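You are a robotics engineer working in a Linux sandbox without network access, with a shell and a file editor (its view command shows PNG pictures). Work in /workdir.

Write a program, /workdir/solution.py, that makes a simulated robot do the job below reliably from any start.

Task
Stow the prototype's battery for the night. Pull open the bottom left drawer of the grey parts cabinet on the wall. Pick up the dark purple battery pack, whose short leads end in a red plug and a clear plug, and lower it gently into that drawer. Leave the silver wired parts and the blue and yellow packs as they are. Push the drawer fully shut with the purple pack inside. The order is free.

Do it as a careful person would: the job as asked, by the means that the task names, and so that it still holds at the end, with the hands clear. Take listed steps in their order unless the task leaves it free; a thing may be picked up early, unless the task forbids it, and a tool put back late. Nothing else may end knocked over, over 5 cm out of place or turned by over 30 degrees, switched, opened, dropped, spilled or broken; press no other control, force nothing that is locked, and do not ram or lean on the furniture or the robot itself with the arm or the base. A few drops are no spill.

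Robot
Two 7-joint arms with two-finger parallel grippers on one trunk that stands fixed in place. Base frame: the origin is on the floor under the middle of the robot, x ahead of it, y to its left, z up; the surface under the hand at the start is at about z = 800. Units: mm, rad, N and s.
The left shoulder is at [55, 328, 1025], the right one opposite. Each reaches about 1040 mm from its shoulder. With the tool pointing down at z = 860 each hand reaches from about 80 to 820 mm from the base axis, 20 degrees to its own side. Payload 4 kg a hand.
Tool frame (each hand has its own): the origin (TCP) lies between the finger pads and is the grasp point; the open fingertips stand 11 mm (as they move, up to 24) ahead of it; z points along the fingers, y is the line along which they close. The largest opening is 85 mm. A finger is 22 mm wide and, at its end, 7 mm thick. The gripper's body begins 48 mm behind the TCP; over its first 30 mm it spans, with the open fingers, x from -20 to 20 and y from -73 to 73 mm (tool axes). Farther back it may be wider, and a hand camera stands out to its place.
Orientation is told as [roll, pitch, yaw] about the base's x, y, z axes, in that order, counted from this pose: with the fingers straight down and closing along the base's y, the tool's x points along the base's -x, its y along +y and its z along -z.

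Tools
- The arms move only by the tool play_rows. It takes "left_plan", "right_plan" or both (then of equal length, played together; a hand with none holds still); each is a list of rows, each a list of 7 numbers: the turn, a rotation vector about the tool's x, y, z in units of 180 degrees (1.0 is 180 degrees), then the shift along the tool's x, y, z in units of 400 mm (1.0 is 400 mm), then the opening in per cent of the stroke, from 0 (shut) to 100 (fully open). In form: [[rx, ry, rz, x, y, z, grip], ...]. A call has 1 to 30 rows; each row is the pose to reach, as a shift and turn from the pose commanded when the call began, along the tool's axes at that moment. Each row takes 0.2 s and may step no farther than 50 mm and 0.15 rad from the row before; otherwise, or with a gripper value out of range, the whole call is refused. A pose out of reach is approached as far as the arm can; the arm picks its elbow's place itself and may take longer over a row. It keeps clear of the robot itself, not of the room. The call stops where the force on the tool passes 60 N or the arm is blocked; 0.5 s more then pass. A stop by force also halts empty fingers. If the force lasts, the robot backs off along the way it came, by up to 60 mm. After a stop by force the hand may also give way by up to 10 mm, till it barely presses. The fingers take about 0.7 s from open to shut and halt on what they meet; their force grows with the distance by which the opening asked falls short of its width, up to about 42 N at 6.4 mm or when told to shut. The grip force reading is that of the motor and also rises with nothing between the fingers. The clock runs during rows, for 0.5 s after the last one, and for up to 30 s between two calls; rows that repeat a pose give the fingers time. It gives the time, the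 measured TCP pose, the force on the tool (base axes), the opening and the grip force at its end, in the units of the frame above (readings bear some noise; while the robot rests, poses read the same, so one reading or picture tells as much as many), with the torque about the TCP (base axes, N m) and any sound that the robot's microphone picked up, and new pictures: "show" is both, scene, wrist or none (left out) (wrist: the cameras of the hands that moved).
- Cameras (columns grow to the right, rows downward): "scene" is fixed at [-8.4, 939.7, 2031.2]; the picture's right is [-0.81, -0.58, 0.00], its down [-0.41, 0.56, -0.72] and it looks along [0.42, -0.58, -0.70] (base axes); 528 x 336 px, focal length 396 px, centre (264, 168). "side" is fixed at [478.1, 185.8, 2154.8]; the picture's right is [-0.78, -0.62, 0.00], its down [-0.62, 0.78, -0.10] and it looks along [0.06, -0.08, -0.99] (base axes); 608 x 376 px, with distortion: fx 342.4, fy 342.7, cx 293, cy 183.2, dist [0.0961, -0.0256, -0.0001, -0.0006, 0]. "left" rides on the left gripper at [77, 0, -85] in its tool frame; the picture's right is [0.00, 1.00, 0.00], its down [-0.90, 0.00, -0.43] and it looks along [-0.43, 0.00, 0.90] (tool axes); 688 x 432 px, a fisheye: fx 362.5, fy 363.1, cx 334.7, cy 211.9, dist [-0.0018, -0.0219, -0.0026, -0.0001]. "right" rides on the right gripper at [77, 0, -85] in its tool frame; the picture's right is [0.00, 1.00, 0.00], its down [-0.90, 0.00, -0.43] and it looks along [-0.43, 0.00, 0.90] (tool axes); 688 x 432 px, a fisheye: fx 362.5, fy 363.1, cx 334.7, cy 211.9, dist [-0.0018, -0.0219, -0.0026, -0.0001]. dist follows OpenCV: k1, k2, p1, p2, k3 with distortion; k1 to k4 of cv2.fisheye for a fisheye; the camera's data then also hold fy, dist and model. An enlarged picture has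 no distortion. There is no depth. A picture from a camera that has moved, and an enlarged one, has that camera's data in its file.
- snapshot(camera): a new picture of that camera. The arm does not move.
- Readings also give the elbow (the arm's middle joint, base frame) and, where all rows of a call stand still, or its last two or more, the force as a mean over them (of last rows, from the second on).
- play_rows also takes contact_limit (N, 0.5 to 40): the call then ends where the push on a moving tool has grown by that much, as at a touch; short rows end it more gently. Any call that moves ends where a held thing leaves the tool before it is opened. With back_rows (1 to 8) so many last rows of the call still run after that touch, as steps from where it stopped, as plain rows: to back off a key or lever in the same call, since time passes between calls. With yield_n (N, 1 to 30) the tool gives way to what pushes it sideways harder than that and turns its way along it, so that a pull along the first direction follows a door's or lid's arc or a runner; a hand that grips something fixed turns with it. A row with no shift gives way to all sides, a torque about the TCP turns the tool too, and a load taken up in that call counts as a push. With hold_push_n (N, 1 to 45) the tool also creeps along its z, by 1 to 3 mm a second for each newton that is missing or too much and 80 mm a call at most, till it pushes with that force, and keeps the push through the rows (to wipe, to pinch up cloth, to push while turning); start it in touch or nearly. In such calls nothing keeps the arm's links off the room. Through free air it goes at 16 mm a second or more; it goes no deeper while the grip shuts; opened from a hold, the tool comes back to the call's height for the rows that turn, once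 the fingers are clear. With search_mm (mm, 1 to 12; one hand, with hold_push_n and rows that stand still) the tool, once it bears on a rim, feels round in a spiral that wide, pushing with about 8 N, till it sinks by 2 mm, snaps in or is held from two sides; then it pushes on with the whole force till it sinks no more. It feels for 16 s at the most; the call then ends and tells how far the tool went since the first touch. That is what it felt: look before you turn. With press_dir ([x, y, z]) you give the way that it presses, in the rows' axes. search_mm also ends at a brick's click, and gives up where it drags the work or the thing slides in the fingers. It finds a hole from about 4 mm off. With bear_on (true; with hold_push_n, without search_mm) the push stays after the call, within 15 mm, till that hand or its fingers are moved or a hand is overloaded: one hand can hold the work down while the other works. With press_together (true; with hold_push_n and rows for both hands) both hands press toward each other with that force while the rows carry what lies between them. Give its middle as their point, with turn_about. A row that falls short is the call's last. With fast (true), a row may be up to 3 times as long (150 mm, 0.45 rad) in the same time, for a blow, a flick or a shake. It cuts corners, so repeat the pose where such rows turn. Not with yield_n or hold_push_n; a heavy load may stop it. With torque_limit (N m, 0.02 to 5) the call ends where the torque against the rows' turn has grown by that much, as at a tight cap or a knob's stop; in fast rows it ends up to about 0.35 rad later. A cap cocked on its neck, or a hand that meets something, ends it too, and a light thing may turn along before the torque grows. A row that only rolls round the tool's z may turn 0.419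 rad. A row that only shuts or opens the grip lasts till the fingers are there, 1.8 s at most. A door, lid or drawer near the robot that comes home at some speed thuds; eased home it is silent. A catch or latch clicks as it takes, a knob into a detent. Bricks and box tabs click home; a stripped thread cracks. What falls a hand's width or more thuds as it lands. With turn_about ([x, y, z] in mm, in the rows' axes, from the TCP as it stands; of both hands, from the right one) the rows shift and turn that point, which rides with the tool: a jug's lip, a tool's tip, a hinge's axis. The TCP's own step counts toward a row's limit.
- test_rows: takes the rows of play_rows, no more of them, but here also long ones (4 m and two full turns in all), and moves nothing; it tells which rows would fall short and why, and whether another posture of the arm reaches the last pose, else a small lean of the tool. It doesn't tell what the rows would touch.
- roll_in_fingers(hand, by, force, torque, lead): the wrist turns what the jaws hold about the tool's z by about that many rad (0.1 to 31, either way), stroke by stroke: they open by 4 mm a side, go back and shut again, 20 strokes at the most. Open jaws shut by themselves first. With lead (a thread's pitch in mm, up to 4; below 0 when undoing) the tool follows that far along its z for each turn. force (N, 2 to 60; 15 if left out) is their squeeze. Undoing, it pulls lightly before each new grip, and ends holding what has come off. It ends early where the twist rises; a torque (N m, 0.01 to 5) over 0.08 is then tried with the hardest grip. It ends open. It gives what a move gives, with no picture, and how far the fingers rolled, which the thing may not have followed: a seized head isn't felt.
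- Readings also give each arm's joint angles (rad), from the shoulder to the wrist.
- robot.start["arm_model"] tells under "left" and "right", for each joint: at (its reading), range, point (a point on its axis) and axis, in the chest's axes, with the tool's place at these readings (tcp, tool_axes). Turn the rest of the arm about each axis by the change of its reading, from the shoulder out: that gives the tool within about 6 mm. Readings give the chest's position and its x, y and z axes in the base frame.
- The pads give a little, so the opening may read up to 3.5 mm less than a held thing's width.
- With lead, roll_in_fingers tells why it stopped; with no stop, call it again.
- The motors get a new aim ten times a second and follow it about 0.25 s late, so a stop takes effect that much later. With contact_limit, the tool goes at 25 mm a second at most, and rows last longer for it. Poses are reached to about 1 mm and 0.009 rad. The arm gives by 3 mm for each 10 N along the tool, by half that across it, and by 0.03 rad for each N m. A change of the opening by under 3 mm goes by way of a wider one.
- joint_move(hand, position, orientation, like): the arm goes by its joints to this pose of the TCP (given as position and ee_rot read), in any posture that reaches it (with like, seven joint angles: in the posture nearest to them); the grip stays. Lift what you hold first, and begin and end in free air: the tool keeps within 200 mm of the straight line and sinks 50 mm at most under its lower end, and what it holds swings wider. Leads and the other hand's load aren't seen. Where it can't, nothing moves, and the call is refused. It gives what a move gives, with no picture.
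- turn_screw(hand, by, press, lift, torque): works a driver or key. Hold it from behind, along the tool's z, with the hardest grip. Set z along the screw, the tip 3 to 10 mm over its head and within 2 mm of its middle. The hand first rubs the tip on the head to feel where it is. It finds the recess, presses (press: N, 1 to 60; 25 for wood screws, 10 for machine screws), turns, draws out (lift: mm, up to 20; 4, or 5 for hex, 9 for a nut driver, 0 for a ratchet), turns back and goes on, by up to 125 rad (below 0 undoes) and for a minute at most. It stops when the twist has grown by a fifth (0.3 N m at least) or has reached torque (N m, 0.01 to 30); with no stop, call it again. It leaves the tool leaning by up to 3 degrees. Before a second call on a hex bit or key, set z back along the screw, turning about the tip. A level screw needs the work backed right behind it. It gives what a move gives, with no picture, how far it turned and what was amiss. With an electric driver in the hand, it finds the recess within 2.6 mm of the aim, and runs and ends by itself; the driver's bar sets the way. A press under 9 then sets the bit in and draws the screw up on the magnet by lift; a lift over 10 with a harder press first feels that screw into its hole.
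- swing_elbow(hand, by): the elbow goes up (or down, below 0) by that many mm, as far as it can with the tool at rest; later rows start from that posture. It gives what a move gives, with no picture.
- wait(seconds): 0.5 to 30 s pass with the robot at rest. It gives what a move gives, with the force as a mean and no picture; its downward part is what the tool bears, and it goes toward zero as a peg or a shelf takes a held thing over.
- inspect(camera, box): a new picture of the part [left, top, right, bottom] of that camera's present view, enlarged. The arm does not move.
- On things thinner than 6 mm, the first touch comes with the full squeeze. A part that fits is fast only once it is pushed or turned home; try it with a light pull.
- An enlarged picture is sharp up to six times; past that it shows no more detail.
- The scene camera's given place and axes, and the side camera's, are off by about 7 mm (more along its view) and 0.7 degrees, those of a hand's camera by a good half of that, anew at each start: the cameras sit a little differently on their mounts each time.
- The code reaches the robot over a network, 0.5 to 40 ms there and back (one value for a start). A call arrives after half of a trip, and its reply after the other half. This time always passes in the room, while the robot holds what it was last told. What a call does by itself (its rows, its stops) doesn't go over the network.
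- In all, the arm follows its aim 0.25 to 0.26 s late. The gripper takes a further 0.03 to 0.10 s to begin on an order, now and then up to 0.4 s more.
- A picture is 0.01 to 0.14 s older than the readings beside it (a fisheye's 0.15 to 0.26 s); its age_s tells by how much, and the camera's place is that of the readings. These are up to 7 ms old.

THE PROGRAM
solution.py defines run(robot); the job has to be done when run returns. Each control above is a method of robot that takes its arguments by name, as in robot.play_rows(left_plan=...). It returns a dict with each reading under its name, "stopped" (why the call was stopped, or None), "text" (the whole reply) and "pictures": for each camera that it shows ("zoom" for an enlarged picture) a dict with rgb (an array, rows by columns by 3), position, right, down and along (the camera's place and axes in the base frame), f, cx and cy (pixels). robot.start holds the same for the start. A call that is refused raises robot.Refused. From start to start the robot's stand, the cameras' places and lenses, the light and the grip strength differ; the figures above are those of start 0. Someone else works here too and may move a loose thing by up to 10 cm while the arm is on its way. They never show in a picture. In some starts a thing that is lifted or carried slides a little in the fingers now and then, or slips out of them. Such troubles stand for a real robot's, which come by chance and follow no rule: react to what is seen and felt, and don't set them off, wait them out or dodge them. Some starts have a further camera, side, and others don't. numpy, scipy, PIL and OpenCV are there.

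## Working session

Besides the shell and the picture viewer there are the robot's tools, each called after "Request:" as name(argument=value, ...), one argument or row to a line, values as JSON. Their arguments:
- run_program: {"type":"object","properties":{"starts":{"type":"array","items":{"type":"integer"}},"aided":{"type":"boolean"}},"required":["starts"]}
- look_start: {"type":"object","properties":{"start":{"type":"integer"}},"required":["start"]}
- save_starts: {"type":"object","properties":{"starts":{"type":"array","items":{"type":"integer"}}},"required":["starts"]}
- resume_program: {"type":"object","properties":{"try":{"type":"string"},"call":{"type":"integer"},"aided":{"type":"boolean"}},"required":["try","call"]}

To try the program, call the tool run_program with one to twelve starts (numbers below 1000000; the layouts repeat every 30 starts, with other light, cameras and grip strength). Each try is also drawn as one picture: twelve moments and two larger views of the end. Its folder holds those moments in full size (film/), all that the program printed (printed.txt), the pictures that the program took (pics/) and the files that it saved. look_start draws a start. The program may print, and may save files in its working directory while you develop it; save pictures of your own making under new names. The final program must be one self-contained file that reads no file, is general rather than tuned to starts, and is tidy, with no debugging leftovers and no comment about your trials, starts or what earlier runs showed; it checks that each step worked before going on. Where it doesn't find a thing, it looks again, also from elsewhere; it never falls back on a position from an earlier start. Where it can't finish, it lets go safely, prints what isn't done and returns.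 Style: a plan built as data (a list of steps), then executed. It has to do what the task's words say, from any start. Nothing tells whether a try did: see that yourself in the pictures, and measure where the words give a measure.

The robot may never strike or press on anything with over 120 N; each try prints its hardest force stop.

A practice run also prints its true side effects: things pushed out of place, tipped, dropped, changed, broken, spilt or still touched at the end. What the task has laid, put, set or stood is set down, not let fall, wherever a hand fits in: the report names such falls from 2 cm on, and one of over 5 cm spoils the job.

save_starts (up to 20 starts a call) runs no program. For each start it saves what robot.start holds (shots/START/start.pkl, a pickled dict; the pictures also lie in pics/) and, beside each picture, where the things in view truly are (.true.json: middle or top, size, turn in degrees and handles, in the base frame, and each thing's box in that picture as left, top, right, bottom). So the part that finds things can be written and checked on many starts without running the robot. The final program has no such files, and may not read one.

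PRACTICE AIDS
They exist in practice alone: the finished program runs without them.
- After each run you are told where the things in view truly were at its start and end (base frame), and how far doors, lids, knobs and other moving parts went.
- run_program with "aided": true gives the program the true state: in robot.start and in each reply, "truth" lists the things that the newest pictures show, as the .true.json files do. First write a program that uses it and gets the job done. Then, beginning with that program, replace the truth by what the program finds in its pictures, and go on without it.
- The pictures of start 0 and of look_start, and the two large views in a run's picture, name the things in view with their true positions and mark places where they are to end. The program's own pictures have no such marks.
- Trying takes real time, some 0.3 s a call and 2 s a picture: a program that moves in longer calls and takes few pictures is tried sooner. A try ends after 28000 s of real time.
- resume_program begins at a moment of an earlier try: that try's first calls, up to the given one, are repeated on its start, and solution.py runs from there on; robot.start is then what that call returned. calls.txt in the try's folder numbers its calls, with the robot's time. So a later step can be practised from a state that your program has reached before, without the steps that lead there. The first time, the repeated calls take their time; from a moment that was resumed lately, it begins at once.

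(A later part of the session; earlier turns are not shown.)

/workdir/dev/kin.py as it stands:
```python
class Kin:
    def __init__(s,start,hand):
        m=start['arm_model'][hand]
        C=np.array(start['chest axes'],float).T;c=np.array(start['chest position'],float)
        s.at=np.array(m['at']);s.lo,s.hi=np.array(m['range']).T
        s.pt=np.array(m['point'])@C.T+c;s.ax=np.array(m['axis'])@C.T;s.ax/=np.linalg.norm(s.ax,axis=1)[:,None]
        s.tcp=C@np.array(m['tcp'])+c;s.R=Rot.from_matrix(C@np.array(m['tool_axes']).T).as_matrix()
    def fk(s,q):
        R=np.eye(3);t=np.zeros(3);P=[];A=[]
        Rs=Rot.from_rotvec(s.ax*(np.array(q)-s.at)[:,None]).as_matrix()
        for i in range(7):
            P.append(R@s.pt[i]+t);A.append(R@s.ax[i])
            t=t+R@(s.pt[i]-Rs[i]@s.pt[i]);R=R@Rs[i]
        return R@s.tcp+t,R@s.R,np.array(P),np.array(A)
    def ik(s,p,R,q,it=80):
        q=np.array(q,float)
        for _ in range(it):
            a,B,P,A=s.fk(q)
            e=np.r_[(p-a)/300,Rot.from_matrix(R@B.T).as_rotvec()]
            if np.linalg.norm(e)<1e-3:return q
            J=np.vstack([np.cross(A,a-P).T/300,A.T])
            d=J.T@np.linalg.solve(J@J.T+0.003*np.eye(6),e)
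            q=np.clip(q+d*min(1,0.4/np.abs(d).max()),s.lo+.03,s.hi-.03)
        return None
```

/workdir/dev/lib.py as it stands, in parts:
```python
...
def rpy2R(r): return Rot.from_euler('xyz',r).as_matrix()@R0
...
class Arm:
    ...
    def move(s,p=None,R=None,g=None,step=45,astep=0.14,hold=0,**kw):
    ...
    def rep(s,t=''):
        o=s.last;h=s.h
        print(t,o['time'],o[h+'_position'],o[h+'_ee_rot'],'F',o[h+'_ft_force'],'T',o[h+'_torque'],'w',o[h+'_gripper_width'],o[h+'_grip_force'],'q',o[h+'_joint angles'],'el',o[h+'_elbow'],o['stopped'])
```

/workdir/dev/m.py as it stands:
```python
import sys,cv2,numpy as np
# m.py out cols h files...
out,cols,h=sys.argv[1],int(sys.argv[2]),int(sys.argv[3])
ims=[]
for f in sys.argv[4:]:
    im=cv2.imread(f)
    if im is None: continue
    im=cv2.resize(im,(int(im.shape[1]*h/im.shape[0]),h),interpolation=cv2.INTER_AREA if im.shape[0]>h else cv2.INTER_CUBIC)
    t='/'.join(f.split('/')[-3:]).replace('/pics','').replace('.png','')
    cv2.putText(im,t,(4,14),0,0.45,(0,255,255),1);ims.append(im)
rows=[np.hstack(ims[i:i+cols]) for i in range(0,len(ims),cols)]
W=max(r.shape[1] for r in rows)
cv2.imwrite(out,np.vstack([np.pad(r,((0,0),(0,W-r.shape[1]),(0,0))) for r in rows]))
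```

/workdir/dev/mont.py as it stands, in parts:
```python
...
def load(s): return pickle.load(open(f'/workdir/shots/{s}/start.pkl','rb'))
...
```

View /workdir/view/a.png

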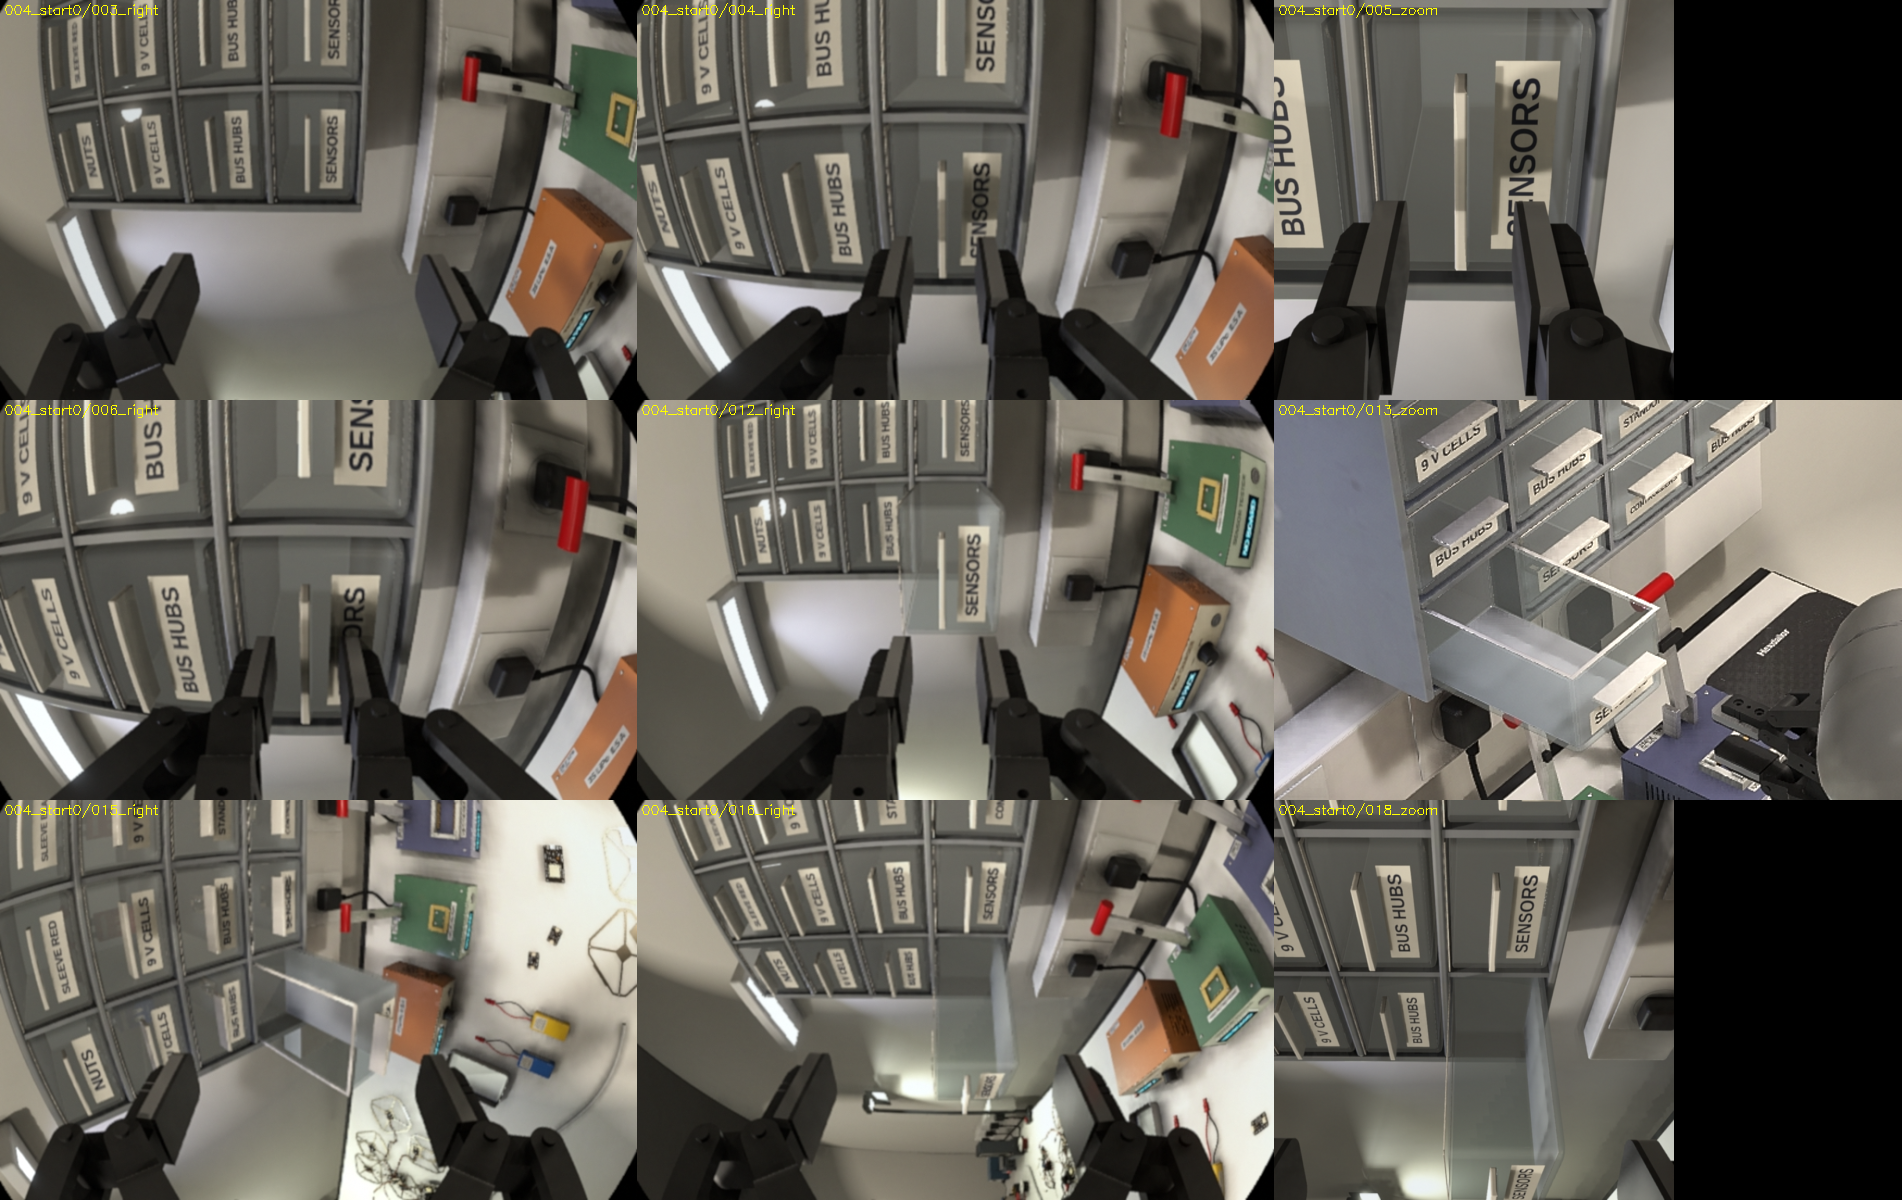

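View /workdir/view/b.png

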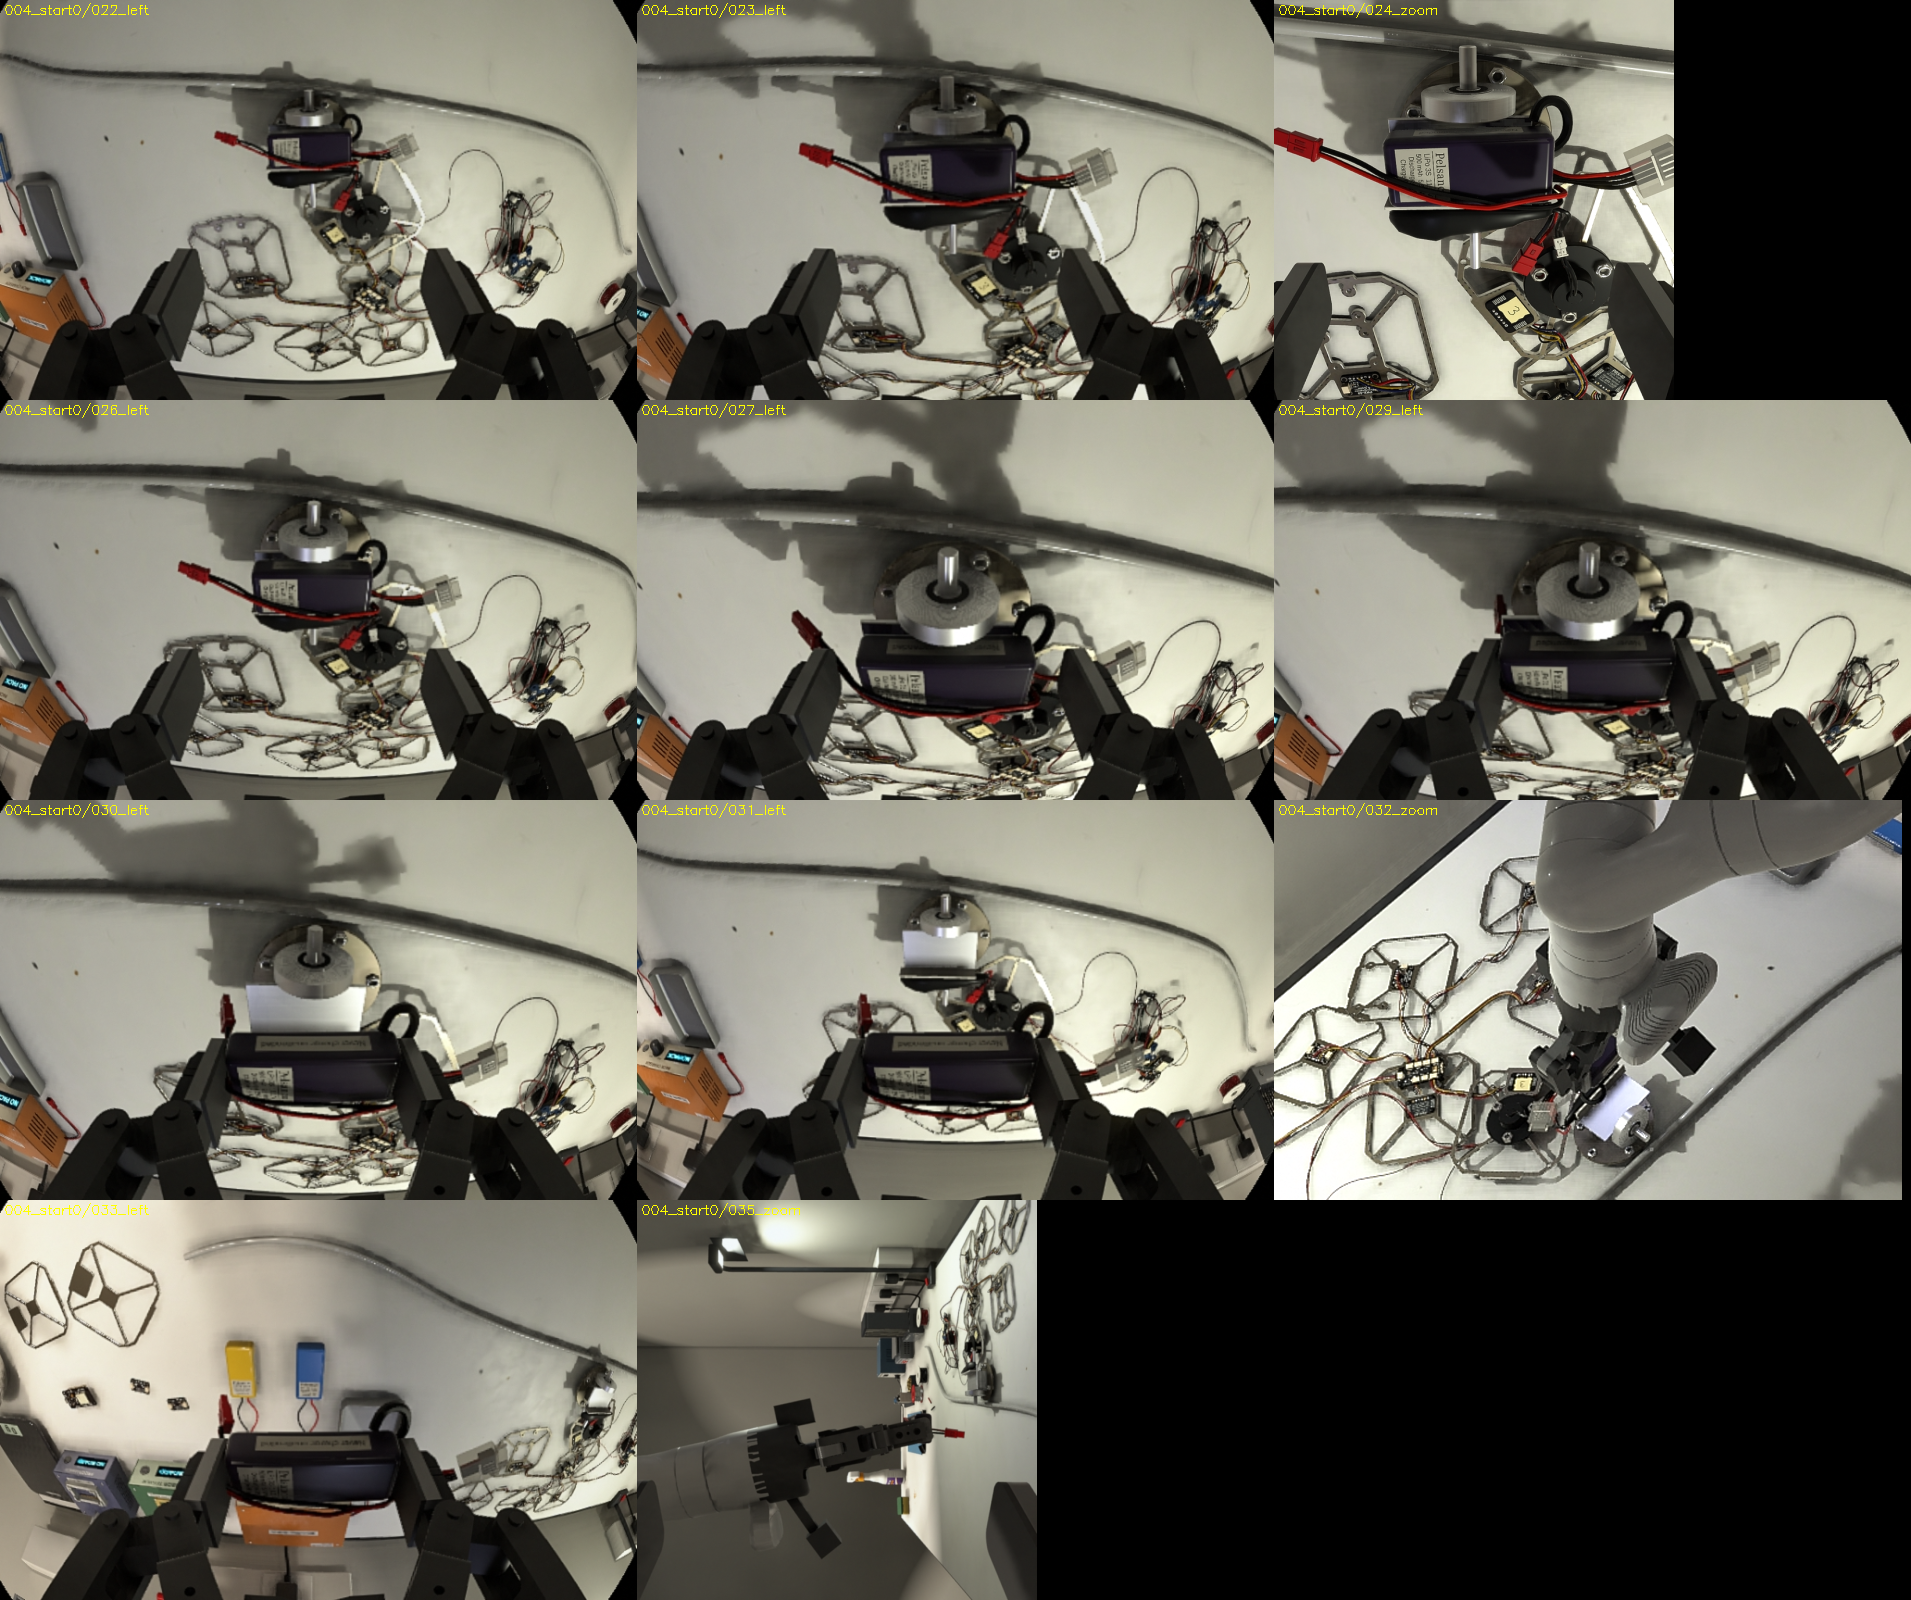

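```bash
cd /workdir; cat runs/004_start0/calls.txt | tr '\n' ';'; cat >> dev/lib.py <<'E'
def Ry(t): return Rot.from_euler('y',t,degrees=True).as_matrix()
def Rz(t): return Rot.from_euler('z',t,degrees=True).as_matrix()
def Rx(t): return Rot.from_euler('x',t,degrees=True).as_matrix()
def jm(a,K,p,R,q):
    q=K.ik(np.array(p,float),R,q)
    o=a.jm(p,R,[float(x) for x in q]);a.rep('jm');return o
E
python3 - <<'E'
import pickle
d=pickle.load(open('/workdir/shots/0/start.pkl','rb'))
open('/workdir/dev/model.py','w').write('MODEL='+repr({k:d[k] for k in ('arm_model','chest axes','chest position')})+'\n')
E
cat dev/lib.py dev/kin.py dev/model.py > solution.py; cat >> solution.py <<'E'
def run(robot):
    print([k for k in robot.start])
    L=Arm(robot,'left');A=Arm(robot,'right')
    KL=Kin(MODEL,'left');KR=Kin(MODEL,'right')
    RH=rpy2R([0,-np.pi/2,0])@Rz(-90)
    jm(A,KR,[760,-100,1150],Rz(50)@RH,robot.start['right_joint angles'])
    RP=Ry(-36)@rpy2R([0,0,np.pi])
    jm(L,KL,[740,76,1200],RP,[0.46,0.88,0.21,0.47,0.05,1.23,-0.37])
    robot.snapshot(camera='left')
    for w in (16,20,28,32):
        L.move([805,76,1165],g=w/0.85,hold=2,show='wrist');L.rep(f'w{w}')
        L.move([805,76,1100],step=4,contact_limit=3,show='wrist');L.rep(f'w{w} down')
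        robot.inspect(camera='right',box=[150,0,500,260])
        L.move([805,76,1165]);L.rep('up')
    robot.inspect(camera='side',box=[170,70,290,170])
    robot.inspect(camera='scene',box=[160,60,300,170])
E
```

```text
1 10.4 s joint_move;2 10.5 s snapshot;3 11.6 s play_rows;4 11.7 s inspect;5 13.6 s play_rows;6 15.7 s play_rows;7 17.7 s play_rows;8 21.2 s play_rows;9 22.9 s play_rows;10 24.6 s play_rows;11 24.6 s inspect;12 24.7 s inspect;13 27.1 s play_rows;14 30.2 s play_rows;15 30.3 s inspect;16 32.1 s play_rows;17 36.7 s joint_move;18 36.8 s snapshot;19 37.9 s play_rows;20 38.0 s inspect;21 39.7 s play_rows;22 41.7 s play_rows;23 45.1 s play_rows;24 46.9 s play_rows;25 48.6 s play_rows;26 50.4 s play_rows;27 50.5 s inspect;28 53.8 s play_rows;29 53.9 s snapshot;30 54.0 s inspect;
```

Request:
resume_program(
  try="004_start0",
  call=15,
  aided=true,
)

```text
start 0: the program ran to its end; ended at 65 s after 21 calls; force stops 0; side effects: none; picture: runs/005_start0/film.png
truly, at the start (base frame, mm): bottom left parts cabinet drawer middle [955.0, 76.0, 1089.0], slid to 0.0 (shut 0.0, open 125.0); purple battery pack middle [619.0, 605.0, 843.0], turned -88.0 degrees; bottom left parts cabinet drawer inside top [956.0, 76.0, 1072.0], turned -90.0 degrees; parts dish middle [600.0, -295.0, 821.0], turned -90.0 degrees; bare spare frame middle [534.0, -130.0, 801.0], turned -20.0 degrees; red battery plug middle [608.0, 541.0, 846.0], turned 162.0 degrees; blue spare pack middle [620.0, 205.0, 808.0], turned 0.0 degrees
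truly, at the end (base frame, mm): bottom left parts cabinet drawer middle [831.0, 76.0, 1089.0], slid to 124.3 (shut 0.0, open 125.0); purple battery pack middle [619.0, 605.0, 843.0], turned -88.0 degrees; bottom left parts cabinet drawer inside top [832.0, 76.0, 1072.0], turned -90.0 degrees; third left parts cabinet drawer middle [955.0, 76.0, 1162.0], slid to 0.0 (shut 0.0, open 125.0); spare bus hub board middle [956.0, 75.0, 1147.0], turned 0.0 degrees; second left parts cabinet drawer middle [955.0, 76.0, 1235.0], slid to 0.0 (shut 0.0, open 125.0); spare distance sensor middle [904.0, -21.0, 1074.0], turned -90.0 degrees; third second parts cabinet drawer middle [955.0, -21.0, 1162.0], slid to 0.0 (shut 0.0, open 125.0); spare bus hub board middle [956.0, -22.0, 1147.0], turned 0.0 degrees; brass standoff middle [944.0, -102.0, 1147.0], turned -85.0 degrees; brass standoff middle [944.0, -123.0, 1147.0], turned -96.0 degrees; brass standoff middle [949.0, -112.0, 1147.0], turned -91.0 degrees; second second parts cabinet drawer middle [955.0, -21.0, 1235.0], slid to 0.0 (shut 0.0, open 125.0); brass standoff middle [948.0, -136.0, 1147.0], turned -90.0 degrees; third third parts cabinet drawer middle [955.0, -118.0, 1162.0], slid to 0.0 (shut 0.0, open 125.0); bottom second parts cabinet drawer middle [955.0, -21.0, 1089.0], slid to 0.0 (shut 0.0, open 125.0)
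truly, parts that move: bottom left parts cabinet drawer slides from 0 (shut) to 125 (open) mm: 0 at the start, 0 to 124.8 on the way, 124.3 at the end; third left parts cabinet drawer slides from 0 (shut) to 125 (open) mm: 0 at the start, 0 to 0 on the way, 0 at the end; sensor tester press arm turns from 0 (shut) to 100 (open) degrees: 100 at the start, 100 to 100 on the way, 100 at the end; bottom second parts cabinet drawer slides from 0 (shut) to 125 (open) mm: 0 at the start, 0 to 0 on the way, 0 at the end; third second parts cabinet drawer slides from 0 (shut) to 125 (open) mm: 0 at the start, 0 to 0 on the way, 0 at the end; second left parts cabinet drawer slides from 0 (shut) to 125 (open) mm: 0 at the start, 0 to 0 on the way, 0 at the end; second second parts cabinet drawer slides from 0 (shut) to 125 (open) mm: 0 at the start, 0 to 0 on the way, 0 at the end; charger mode dial turns from -40 (shut) to 40 (open) degrees: -40 at the start, -40 to -40 on the way, -40 at the end
 1279.0] None
STOP stopped in row 15 (left hand): the force on the tool changed by as much as was asked; the commanded pose now lies on the row's line, as far along as the tool got
w20 down 51.9 [805.5, 76.1, 1118.6] [0.002, 0.63, 3.142] F [0.6, -0.8, -0.5] T [0.01, 0.02, -0.02] w 20.0 0.1 q [0.471, 0.82, 0.187, 0.569, 0.093, 1.171, -0.394] el [336.5, 195.1, 1310.6] stopped in row 15 (left hand): the force on the tool changed by as much as was asked; the commanded pose now lies on the row's line, as far along as the tool got
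up 52.9 [805.4, 78.3, 1166.9] [0.004, 0.632, -3.141] F [0.5, 0.3, -0.3] T [-0.04, 0.02, 0.0] w 20.0 0.1 q [0.438, 0.901, 0.18, 0.237, 0.072, 1.415, -0.358] el [362.9, 194.3, 1284.6] None
w28 54.2 [805.7, 77.9, 1165.8] [0.004, 0.63, -3.142] F [-0.1, -0.5, -0.5] T [0.0, 0.0, 0.02] w 27.8 0.1 q [0.438, 0.904, 0.18, 0.236, 0.072, 1.417, -0.36] el [363.6, 192.9, 1282.8] None
STOP stopped in row 14 (left hand): the force on the tool changed by as much as was asked; the commanded pose now lies on the row's line, as far along as the tool got
w28 down 57.7 [805.5, 75.9, 1120.2] [0.004, 0.634, 3.142] F [-0.4, -0.3, 0.4] T [0.04, 0.05, 0.02] w 27.8 0.1 q [0.473, 0.817, 0.185, 0.574, 0.094, 1.166, -0.394] el [335.9, 191.9, 1312.0] stopped in row 14 (left hand): the force on the tool changed by as much as was asked; the commanded pose now lies on the row's line, as far along as the tool got
up 58.8 [805.6, 78.5, 1165.7] [-0.006, 0.628, 3.137] F [0.8, -0.9, -0.9] T [0.0, -0.01, -0.02] w 27.8 0.1 q [0.438, 0.915, 0.18, 0.211, 0.075, 1.435, -0.356] el [363.8, 192.2, 1279.4] None
w32 59.9 [805.8, 78.4, 1166.0] [0.004, 0.632, -3.142] F [0.3, 0.4, 0.4] T [-0.02, 0.01, 0.0] w 32.0 0.1 q [0.44, 0.897, 0.178, 0.25, 0.075, 1.407, -0.36] el [365.0, 192.8, 1285.4] None
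STOP stopped in row 14 (left hand): the force on the tool changed by as much as was asked; the commanded pose now lies on the row's line, as far along as the tool got
w32 down 63.3 [805.2, 76.5, 1120.1] [0.002, 0.632, 3.142] F [-0.2, 0.0, 0.0] T [0.03, 0.0, 0.01] w 32.0 0.0 q [0.471, 0.82, 0.183, 0.567, 0.096, 1.173, -0.394] el [336.5, 195.3, 1307.3] stopped in row 14 (left hand): the force on the tool changed by as much as was asked; the commanded pose now lies on the row's line, as far along as the tool got
up 64.6 [805.2, 77.0, 1167.0] [0.004, 0.632, -3.142] F [0.4, -0.4, -0.4] T [-0.04, 0.01, 0.01] w 32.0 0.0 q [0.442, 0.899, 0.178, 0.244, 0.077, 1.41, -0.361] el [361.1, 192.6, 1284.9] None
```

```bash
cd /workdir; cut -c1-130 runs/005_start0/printed.txt | head -9; P=runs/005_start0/pics; ls $P/*.png | xargs -n1 basename | tr '\n' ' '; Z=($P/*zoom.png); F=($P/*left.png); python3 dev/m.py view/a.png 3 420 ${Z[@]: -6} ${F[@]: -4:2}
```

```text
['stopped', 'text', 'time', 'left_position', 'left_ee_rot', 'left_ft_force', 'left_torque', 'left_gripper_width', 'left_grip_force
jm 33.7 [760.3, -100.3, 1150.2] [-1.573, -0.002, 2.438] F [0.5, -0.1, 0.5] T [0.04, 0.02, -0.02] w 85.2 0.0 q [-0.663, 1.286, -1.5
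jm 40.8 [740.4, 76.4, 1199.6] [0.0, 0.627, 3.14] F [0.0, -0.3, 0.0] T [0.01, 0.03, 0.02] w 85.1 0.1 q [0.531, 0.663, 0.199, 0.604,
w16 42.3 [806.2, 75.8, 1163.6] [0.002, 0.63, 3.142] F [0.7, -0.5, 0.0] T [0.0, 0.03, -0.02] w 16.0 0.1 q [0.442, 0.908, 0.183, 0.2
STOP stopped in row 16 (left hand): the force on the tool changed by as much as was asked; the commanded pose now lies on the row'
w16 down 45.9 [804.4, 75.3, 1114.6] [0.002, 0.63, 3.14] F [0.5, -0.3, 0.2] T [0.02, 0.02, -0.01] w 16.0 0.1 q [0.476, 0.817, 0.188
up 47.2 [808.2, 77.4, 1162.7] [0.002, 0.63, -3.142] F [-1.5, 0.2, -0.4] T [0.01, -0.03, 0.0] w 16.0 0.0 q [0.436, 0.92, 0.182, 0.2
w20 48.4 [808.4, 77.2, 1163.9] [0.002, 0.632, 3.142] F [0.2, 0.1, -0.9] T [0.0, -0.01, 0.0] w 20.0 0.1 q [0.436, 0.92, 0.182, 0.20
STOP stopped in row 15 (left hand): the force on the tool changed by as much as was asked; the commanded pose now lies on the row'
020_zoom.png 025_left.png 026_left.png 027_left.png 029_zoom.png 031_left.png 032_left.png 034_zoom.png 036_left.png 037_left.png 039_zoom.png 041_left.png 042_left.png 044_zoom.png 046_zoom.png 047_zoom.png 
```

View /workdir/view/a.png

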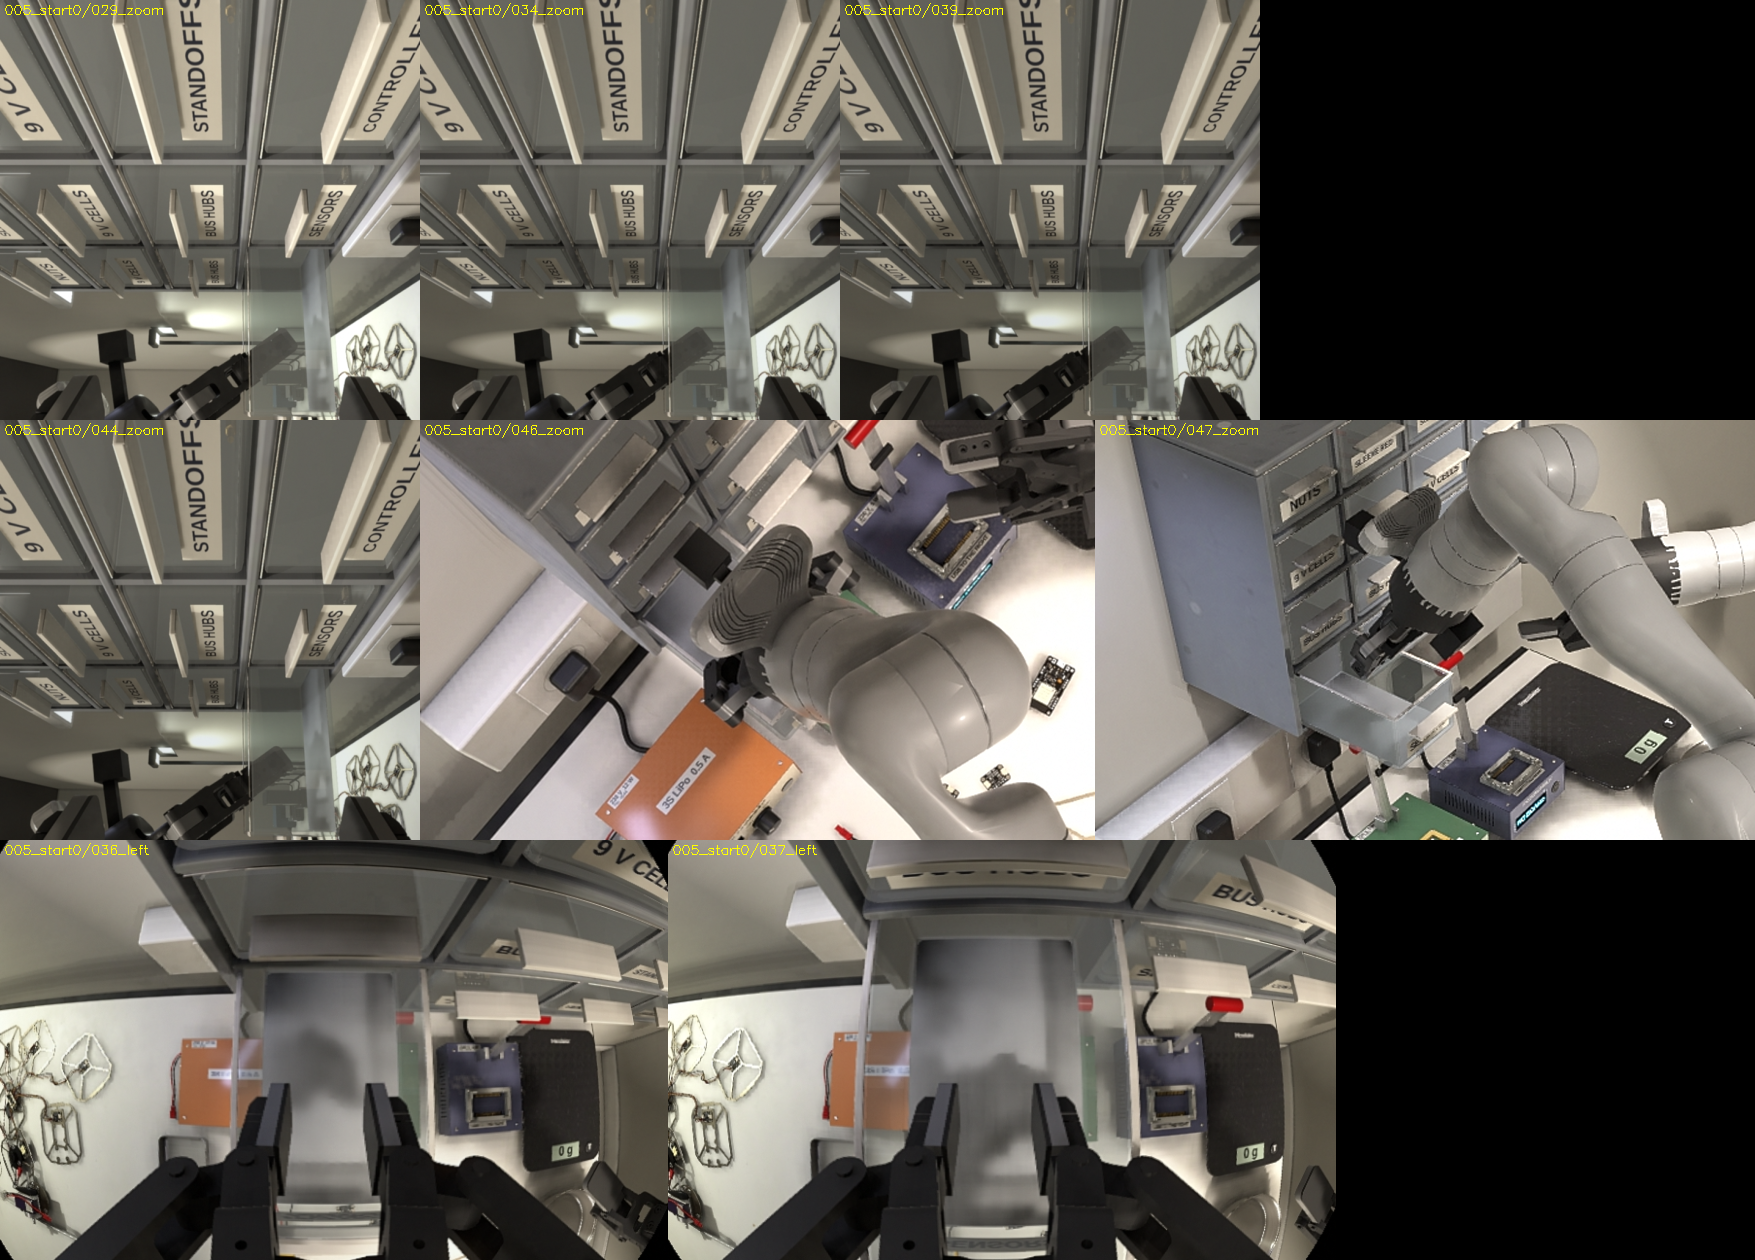

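```bash
cd /workdir; cat dev/lib.py dev/kin.py dev/model.py > solution.py; cat >> solution.py <<'E'
def truth(o,names=('purple','plug','pack cable','balance','left parts cabinet drawer')):
    for t in o.get('truth',[]):
        if any(n in t['name'] for n in names) and 'third' not in t['name'] and 'second' not in t['name'] and 'top' not in t['name']: print('    ',{k:v for k,v in t.items() if k in('name','centre','yaw','tilt','now','foot_top_z','size')})
def get(o,n):
    return [t for t in o['truth'] if t['name']==n][0]
def run(robot):
    L=Arm(robot,'left');A=Arm(robot,'right')
    KL=Kin(MODEL,'left');KR=Kin(MODEL,'right')
    RH=rpy2R([0,-np.pi/2,0])@Rz(-90)
    jm(A,KR,[430,-80,900],Rz(80)@Ry(0)@RH@Rz(-90),[-0.5,1.0,-0.5,2.0,0,-0.9,-0.47])
    Rp=Rz(2)@Ry(-38)@rpy2R([0,0,0]);c=np.array([619,605,843.]);z=Rp[:,2]
    jm(L,KL,c-z*60+[0,0,60],Rp,[-0.4,0.7,0.14,1.4,-0.3,0.6,-2.5])
    tip=c+np.array([-1,0,2.])
    L.move(tip-z*50,show='wrist');L.rep()
    L.move(tip-z*18,step=5,contact_limit=4,show='wrist');L.rep('in')
    L.move(g=0,hold=2,show='wrist');L.rep('shut')
    L.move(L.p+[0,0,50],step=8,show='wrist');L.rep('up');truth(L.last)
    off=Rp.T@(c-(tip-z*18))
    Rpack=np.column_stack([Rz(2)@[0,-1,0],Rz(2)@[-1,0,0],[0,0,1]])   # a,l,n (left-handed ok)
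    a=Rz(-60)@np.array([1.,0,0]);l=np.array([0,0,1.]);T=np.column_stack([a,l,np.cross(l,a)])
    Rs=T@Rpack.T@Rp;print(np.linalg.det(Rs))
    spot=np.array([420,220,814.])
    jm(L,KL,spot-Rs@off+[0,0,90],Rs,[-0.4,0.9,0.5,1.6,0,1,0])
    o=robot.snapshot(camera='right');truth(o)
    robot.inspect(camera='right',box=[200,50,480,330])
    L.move(spot-Rs@off+[0,0,15],step=20);L.rep()
    L.move(spot-Rs@off+[0,0,-8],step=2,contact_limit=2,show='wrist');L.rep('down');truth(L.last)
    robot.inspect(camera='right',box=[200,50,480,330])
    L.move(g=100,hold=2,show='wrist');L.rep('open');truth(L.last)
    L.move(L.p-Rs[:,2]*40+[0,0,20],step=10,show='wrist');truth(L.last)
    robot.inspect(camera='right',box=[200,50,480,330])
    Rg=Rz(-60)@Ry(-37)@rpy2R([0,0,np.pi])
    jm(L,KL,spot+[0,0,90]-a*20,Rg,L.last['left_joint angles'])
    o=robot.snapshot(camera='left');truth(o)
    robot.inspect(camera='left',box=[200,20,480,300])
E
```

```text
(no output)
```

Request:
resume_program(
  try="004_start0",
  call=15,
  aided=true,
)

```text
start 0: the program crashed; ended at 47 s after 6 calls; force stops 0; side effects: battery is still touched; wire is still touched; wire is still touched; picture: runs/006_start0/film.png
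truly, at the start (base frame, mm): bottom left parts cabinet drawer middle [955.0, 76.0, 1089.0], slid to 0.0 (shut 0.0, open 125.0); purple battery pack middle [619.0, 605.0, 843.0], turned -88.0 degrees; bottom left parts cabinet drawer inside top [956.0, 76.0, 1072.0], turned -90.0 degrees; parts dish middle [600.0, -295.0, 821.0], turned -90.0 degrees; bare spare frame middle [534.0, -130.0, 801.0], turned -20.0 degrees; red battery plug middle [608.0, 541.0, 846.0], turned 162.0 degrees; blue spare pack middle [620.0, 205.0, 808.0], turned 0.0 degrees
truly, at the end (base frame, mm): bottom left parts cabinet drawer middle [830.0, 76.0, 1089.0], slid to 124.8 (shut 0.0, open 125.0); purple battery pack middle [621.0, 605.0, 892.0], turned -87.0 degrees; bottom left parts cabinet drawer inside top [832.0, 76.0, 1072.0], turned -90.0 degrees; black pack lead middle [629.0, 602.0, 901.0]; red pack lead middle [630.0, 602.0, 902.0]; black sleeved pack cable middle [607.0, 638.0, 883.0]; red balance lead middle [623.0, 651.0, 894.0]; red battery plug middle [616.0, 557.0, 877.0], turned 147.0 degrees; clear balance plug middle [618.0, 677.0, 898.0], turned -151.0 degrees; sleeved voltage regulator middle [646.0, 605.0, 840.0], turned -89.0 degrees; red slip ring lead middle [645.0, 644.0, 838.0]; axle carrier middle [627.0, 607.0, 823.0], turned -87.0 degrees; slip ring socket middle [659.0, 646.0, 833.0], turned 102.0 degrees; red power socket middle [671.0, 633.0, 827.0], turned 67.0 degrees; LED strip offcut middle [594.0, 638.0, 804.0]; slip ring frame middle [692.0, 657.0, 814.0], turned -90.0 degrees
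truly, parts that move: bottom left parts cabinet drawer slides from 0 (shut) to 125 (open) mm: 0 at the start, 0 to 124.8 on the way, 124.8 at the end; bottom third parts cabinet drawer slides from 0 (shut) to 125 (open) mm: 0 at the start, 0 to 0 on the way, 0 at the end; third third parts cabinet drawer slides from 0 (shut) to 125 (open) mm: 0 at the start, 0 to 0 on the way, 0 at the end; bottom second parts cabinet drawer slides from 0 (shut) to 125 (open) mm: 0 at the start, 0 to 0 on the way, 0 at the end; third second parts cabinet drawer slides from 0 (shut) to 125 (open) mm: 0 at the start, 0 to 0 on the way, 0 at the end; programmer press arm turns from 0 (shut) to 100 (open) degrees: 100 at the start, 100 to 100 on the way, 100 at the end; second third parts cabinet drawer slides from 0 (shut) to 125 (open) mm: 0 at the start, 0 to 0 on the way, 0 at the end; second second parts cabinet drawer slides from 0 (shut) to 125 (open) mm: 0 at the start, 0 to 0 on the way, 0 at the end
 1.567, -2.325] F [0.4, -0.1, 0.5] T [0.04, 0.02, -0.03] w 85.2 0.0 q [-0.387, 1.15, -0.272, 2.196, 1.627, -1.306, 0.169] el [412.0, -481.3, 1197.7] None
jm 40.5 [582.1, 603.7, 949.8] [0.0, -0.663, 0.035] F [-0.1, -0.2, 0.1] T [0.0, 0.03, 0.01] w 85.1 0.1 q [-0.908, 0.494, -0.323, 1.815, -0.642, 0.372, -1.967] el [179.1, 491.5, 1395.7] None
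 41.5 [589.1, 604.4, 884.3] [0.0, -0.663, 0.036] F [0.6, 0.3, 0.3] T [0.04, -0.02, 0.01] w 85.1 0.0 q [-0.979, 0.648, -0.454, 1.864, -0.714, 0.175, -1.819] el [193.2, 542.7, 1362.4] None
in 43.4 [606.7, 604.6, 858.3] [0.0, -0.663, 0.036] F [0.5, 0.0, 0.3] T [-0.02, -0.04, -0.02] w 85.1 0.1 q [-0.955, 0.726, -0.464, 1.833, -0.719, 0.117, -1.801] el [216.9, 558.2, 1339.9] None
shut 45.2 [606.8, 604.5, 859.5] [0.002, -0.665, 0.035] F [0.2, 0.7, 2.1] T [0.0, 0.01, 0.01] w 63.1 40.6 q [-0.958, 0.726, -0.469, 1.833, -0.719, 0.113, -1.799] el [214.7, 558.9, 1342.1] None
up 47.1 [608.1, 604.6, 908.7] [0.002, -0.665, 0.035] F [0.9, -0.3, -0.1] T [0.0, 0.0, 0.0] w 63.1 41.3 q [-0.866, 0.602, -0.326, 1.792, -0.712, 0.276, -1.89] el [210.1, 514.9, 1374.6] None
     {'name': 'bottom left parts cabinet drawer', 'centre': [830.0, 76.0, 1089.0], 'now': 124.8}
     {'name': 'purple battery pack', 'centre': [621.0, 605.0, 892.0], 'size': [63.0, 28.0, 16.0], 'yaw': -87.0, 'tilt': 0, 'foot_top_z': [884.0, 900.0]}
     {'name': 'bottom left parts cabinet drawer inside', 'size': [83.0, 145.0], 'yaw': -90.0}
     {'name': 'black sleeved pack cable', 'centre': [607.0, 638.0, 883.0]}
     {'name': 'red balance lead', 'centre': [623.0, 651.0, 894.0]}
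     {'name': 'red battery plug', 'centre': [616.0, 557.0, 877.0], 'size': [7.0, 4.0, 18.0], 'yaw': 147.0, 'tilt': 45, 'foot_top_z': [868.0, 885.0]}
     {'name': 'clear balance plug', 'centre': [618.0, 677.0, 898.0], 'size': [18.0, 7.0, 21.0], 'yaw': -151.0, 'tilt': 86, 'foot_top_z': [894.0, 902.0]}
1.0000000000000004
Traceback (most recent call last):
  File "solution.py", line 88, in run
    jm(L,KL,spot-Rs@off+[0,0,90],Rs,[-0.4,0.9,0.5,1.6,0,1,0])
    ~~^^^^^^^^^^^^^^^^^^^^^^^^^^^^^^^^^^^^^^^^^^^^^^^^^^^^^^^
  File "solution.py", line 40, in jm
    o=a.jm(p,R,[float(x) for x in q]);a.rep('jm');return o
                                  ^
TypeError: 'NoneType' object is not iterable
```

```bash
cd /workdir; cat > dev/t2.py <<'E'
exec(open('dev/lib.py').read());exec(open('dev/kin.py').read())
np.set_printoptions(precision=2,suppress=True,linewidth=170)
d=pickle.load(open(f'shots/0/start.pkl','rb'))
K=Kin(d,'left')
rng=np.random.default_rng(0)
def best(p,R,q0,n=10):
    out=[]
    for i in range(n):
        q=K.ik(np.array(p,float),R,q0+rng.normal(size=7)*(0 if i==0 else 1.0),40)
        if q is not None and K.fk(q)[2][3][2]>1150: out.append(q)
    return min(out,key=lambda q:np.linalg.norm(q-q0)) if out else None
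q0=np.array([-0.866, 0.602, -0.326, 1.792, -0.712, 0.276, -1.89])
Rp=Rz(2)@Ry(-38)@rpy2R([0,0,0])
Rpack=np.column_stack([Rz(2)@[0,-1,0],Rz(2)@[-1,0,0],[0,0,1]])
for spot in ([420,220,820],[450,400,820],[450,580,820],[620,440,820]):
  for psi in range(-180,180,45):
    a=Rz(psi)@np.array([1.,0,0]);l=np.array([0,0,1.]);T=np.column_stack([a,l,np.cross(l,a)])
    Rs=T@Rpack.T@Rp
    q1=best(spot,Rs,q0)
    q2=best(np.array(spot)+[0,0,20],Rz(psi)@Ry(-37)@rpy2R([0,0,np.pi]),np.array([0.46,0.88,0.21,0.47,0.05,1.23,-0.37]))
    if q1 is not None and q2 is not None: print(spot,psi,q1,q2)
E
time python3 dev/t2.py
cat > dev/cam.py <<'E'
def project(c,X):
    d=np.asarray(X,float)-c['position'];x=d@c['right'];y=d@c['down'];z=d@c['along']
    if c.get('model')=='fisheye':
        r=np.hypot(x,y)+1e-9;t=np.arctan2(r,z);k=c['dist'];t2=t*t
        s=t*(1+t2*(k[0]+t2*(k[1]+t2*(k[2]+t2*k[3]))))/r;u,v=x*s,y*s
    else:
        u,v=x/z,y/z
        if c.get('model')=='radial':
            k=c['dist'];r2=u*u+v*v;s=1+r2*(k[0]+r2*(k[1]+r2*k[4]))
            u,v=u*s+2*k[2]*u*v+k[3]*(r2+2*u*u),v*s+k[2]*(r2+2*v*v)+2*k[3]*u*v
    return np.stack([c['cx']+c['f']*u,c['cy']+c.get('fy',c['f'])*v],-1)
def loadpic(f):
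    import json
    c=json.load(open(f.replace('.png','.json')))
    c={k:(np.array(v) if isinstance(v,list) else v) for k,v in c.items()}
    c['rgb']=cv2.imread(f)[:,:,::-1].copy();return c
E
python3 - <<'E'
exec(open('/workdir/dev/lib.py').read());exec(open('/workdir/dev/cam.py').read())
c=loadpic('/workdir/shots/0/pics/000_left.png')
X,Y=np.meshgrid(np.arange(1000,100,-1.5),np.arange(1000,-400,-1.5),indexing='ij')
uv=project(c,np.stack([X,Y,X*0+800],-1)).astype('f4')
im=cv2.remap(c['rgb'],uv[...,0],uv[...,1],1)[:,:,::-1].copy()
for x in range(100,1001,100): cv2.putText(im,str(x),(2,int((1000-x)/1.5)),0,.4,(0,255,255))
for y in range(-400,1001,100): cv2.putText(im,str(y),(int((1000-y)/1.5),590),0,.4,(0,255,255))
cv2.imwrite('/workdir/view/a.png',im)
E
```

```text
[420, 220, 820] -180 [ 0.99  0.95  0.34  1.66  0.4   1.23 -2.53] [ 0.53  0.94  0.61  1.44 -0.46  1.59 -2.94]
[420, 220, 820] -135 [ 0.64  1.09  0.31  1.24  0.06  1.68 -2.74] [-0.53  0.96 -0.84  1.66  0.15  1.15  2.08]
[420, 220, 820] -90 [ 0.39  1.13  0.45  1.19 -0.4   1.83 -3.02] [-0.82  0.83 -0.9   2.09 -0.05  0.52  1.7 ]
[420, 220, 820] 135 [ 1.72  1.15  1.14  2.25 -0.27  0.32 -1.44] [ 0.88  0.97  0.79  1.48 -0.27  1.47 -2.41]
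[450, 400, 820] -180 [ 0.67  0.87  0.37  1.94  0.73  0.9  -2.56] [ 0.33  1.08  0.93  1.35 -0.48  1.67 -2.5 ]
[450, 400, 820] -135 [ 0.39  1.05  0.39  1.39  0.22  1.47 -2.52] [-0.76  1.03 -0.78  1.4   0.26  1.46  2.35]
[450, 400, 820] -90 [-0.01  1.15  0.24  1.06 -0.05  1.84 -2.92] [-1.06  0.9  -0.79  1.76  0.01  0.95  1.98]
[450, 400, 820] -45 [-0.01  1.25  0.9   1.21 -0.82  2.01 -2.96] [-1.32  0.81 -0.96  2.22  0.04  0.23  1.34]
[450, 400, 820] 45 [-1.57  1.24 -1.13  2.24 -2.44 -0.19 -2.17] [ 0.88  0.64  0.9   2.46 -0.23 -0.15 -0.74]
[450, 580, 820] -180 [ 0.61  1.05  0.96  2.08  0.41  0.29 -1.97] [-0.12  1.08  0.68  1.11 -0.21  1.64 -2.44]
[450, 580, 820] -135 [ 0.11  1.06  0.47  1.41  0.36  1.28 -2.31] [-0.42  1.09  0.54  1.   -0.44  1.81 -3.02]
[450, 580, 820] -90 [-0.35  1.26  0.08  0.78  0.27  1.95 -2.75] [-1.16  1.04 -0.67  1.28  0.06  1.37  2.2 ]
[450, 580, 820] 45 [-1.68  1.23 -1.05  1.74 -3.02 -0.74 -1.44] [-0.1   0.54  0.44  2.39  0.   -0.35 -0.37]
[450, 580, 820] 90 [-1.38  0.85 -0.46  2.37 -2.3   0.64 -2.83] [ 0.54  0.91  1.1   2.05 -0.42  0.39 -0.93]
[620, 440, 820] 0 [-0.55  1.21  0.05  0.91 -0.76  1.63  2.35] [-0.43  0.64 -0.19  2.04  0.46 -0.16 -0.17]
[620, 440, 820] 90 [-0.3   0.78  0.06  2.24  0.4  -0.81 -0.11] [ 0.62  1.08  0.99  1.41 -0.23  0.94 -1.43]
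[620, 440, 820] 135 [ 0.84  1.12  1.06  2.07  0.43 -0.21 -1.64] [ 0.24  1.25  0.77  0.69 -0.2   1.73 -2.13]
real	0m12.406s
user	0m11.840s
sys	0m0.293s
```

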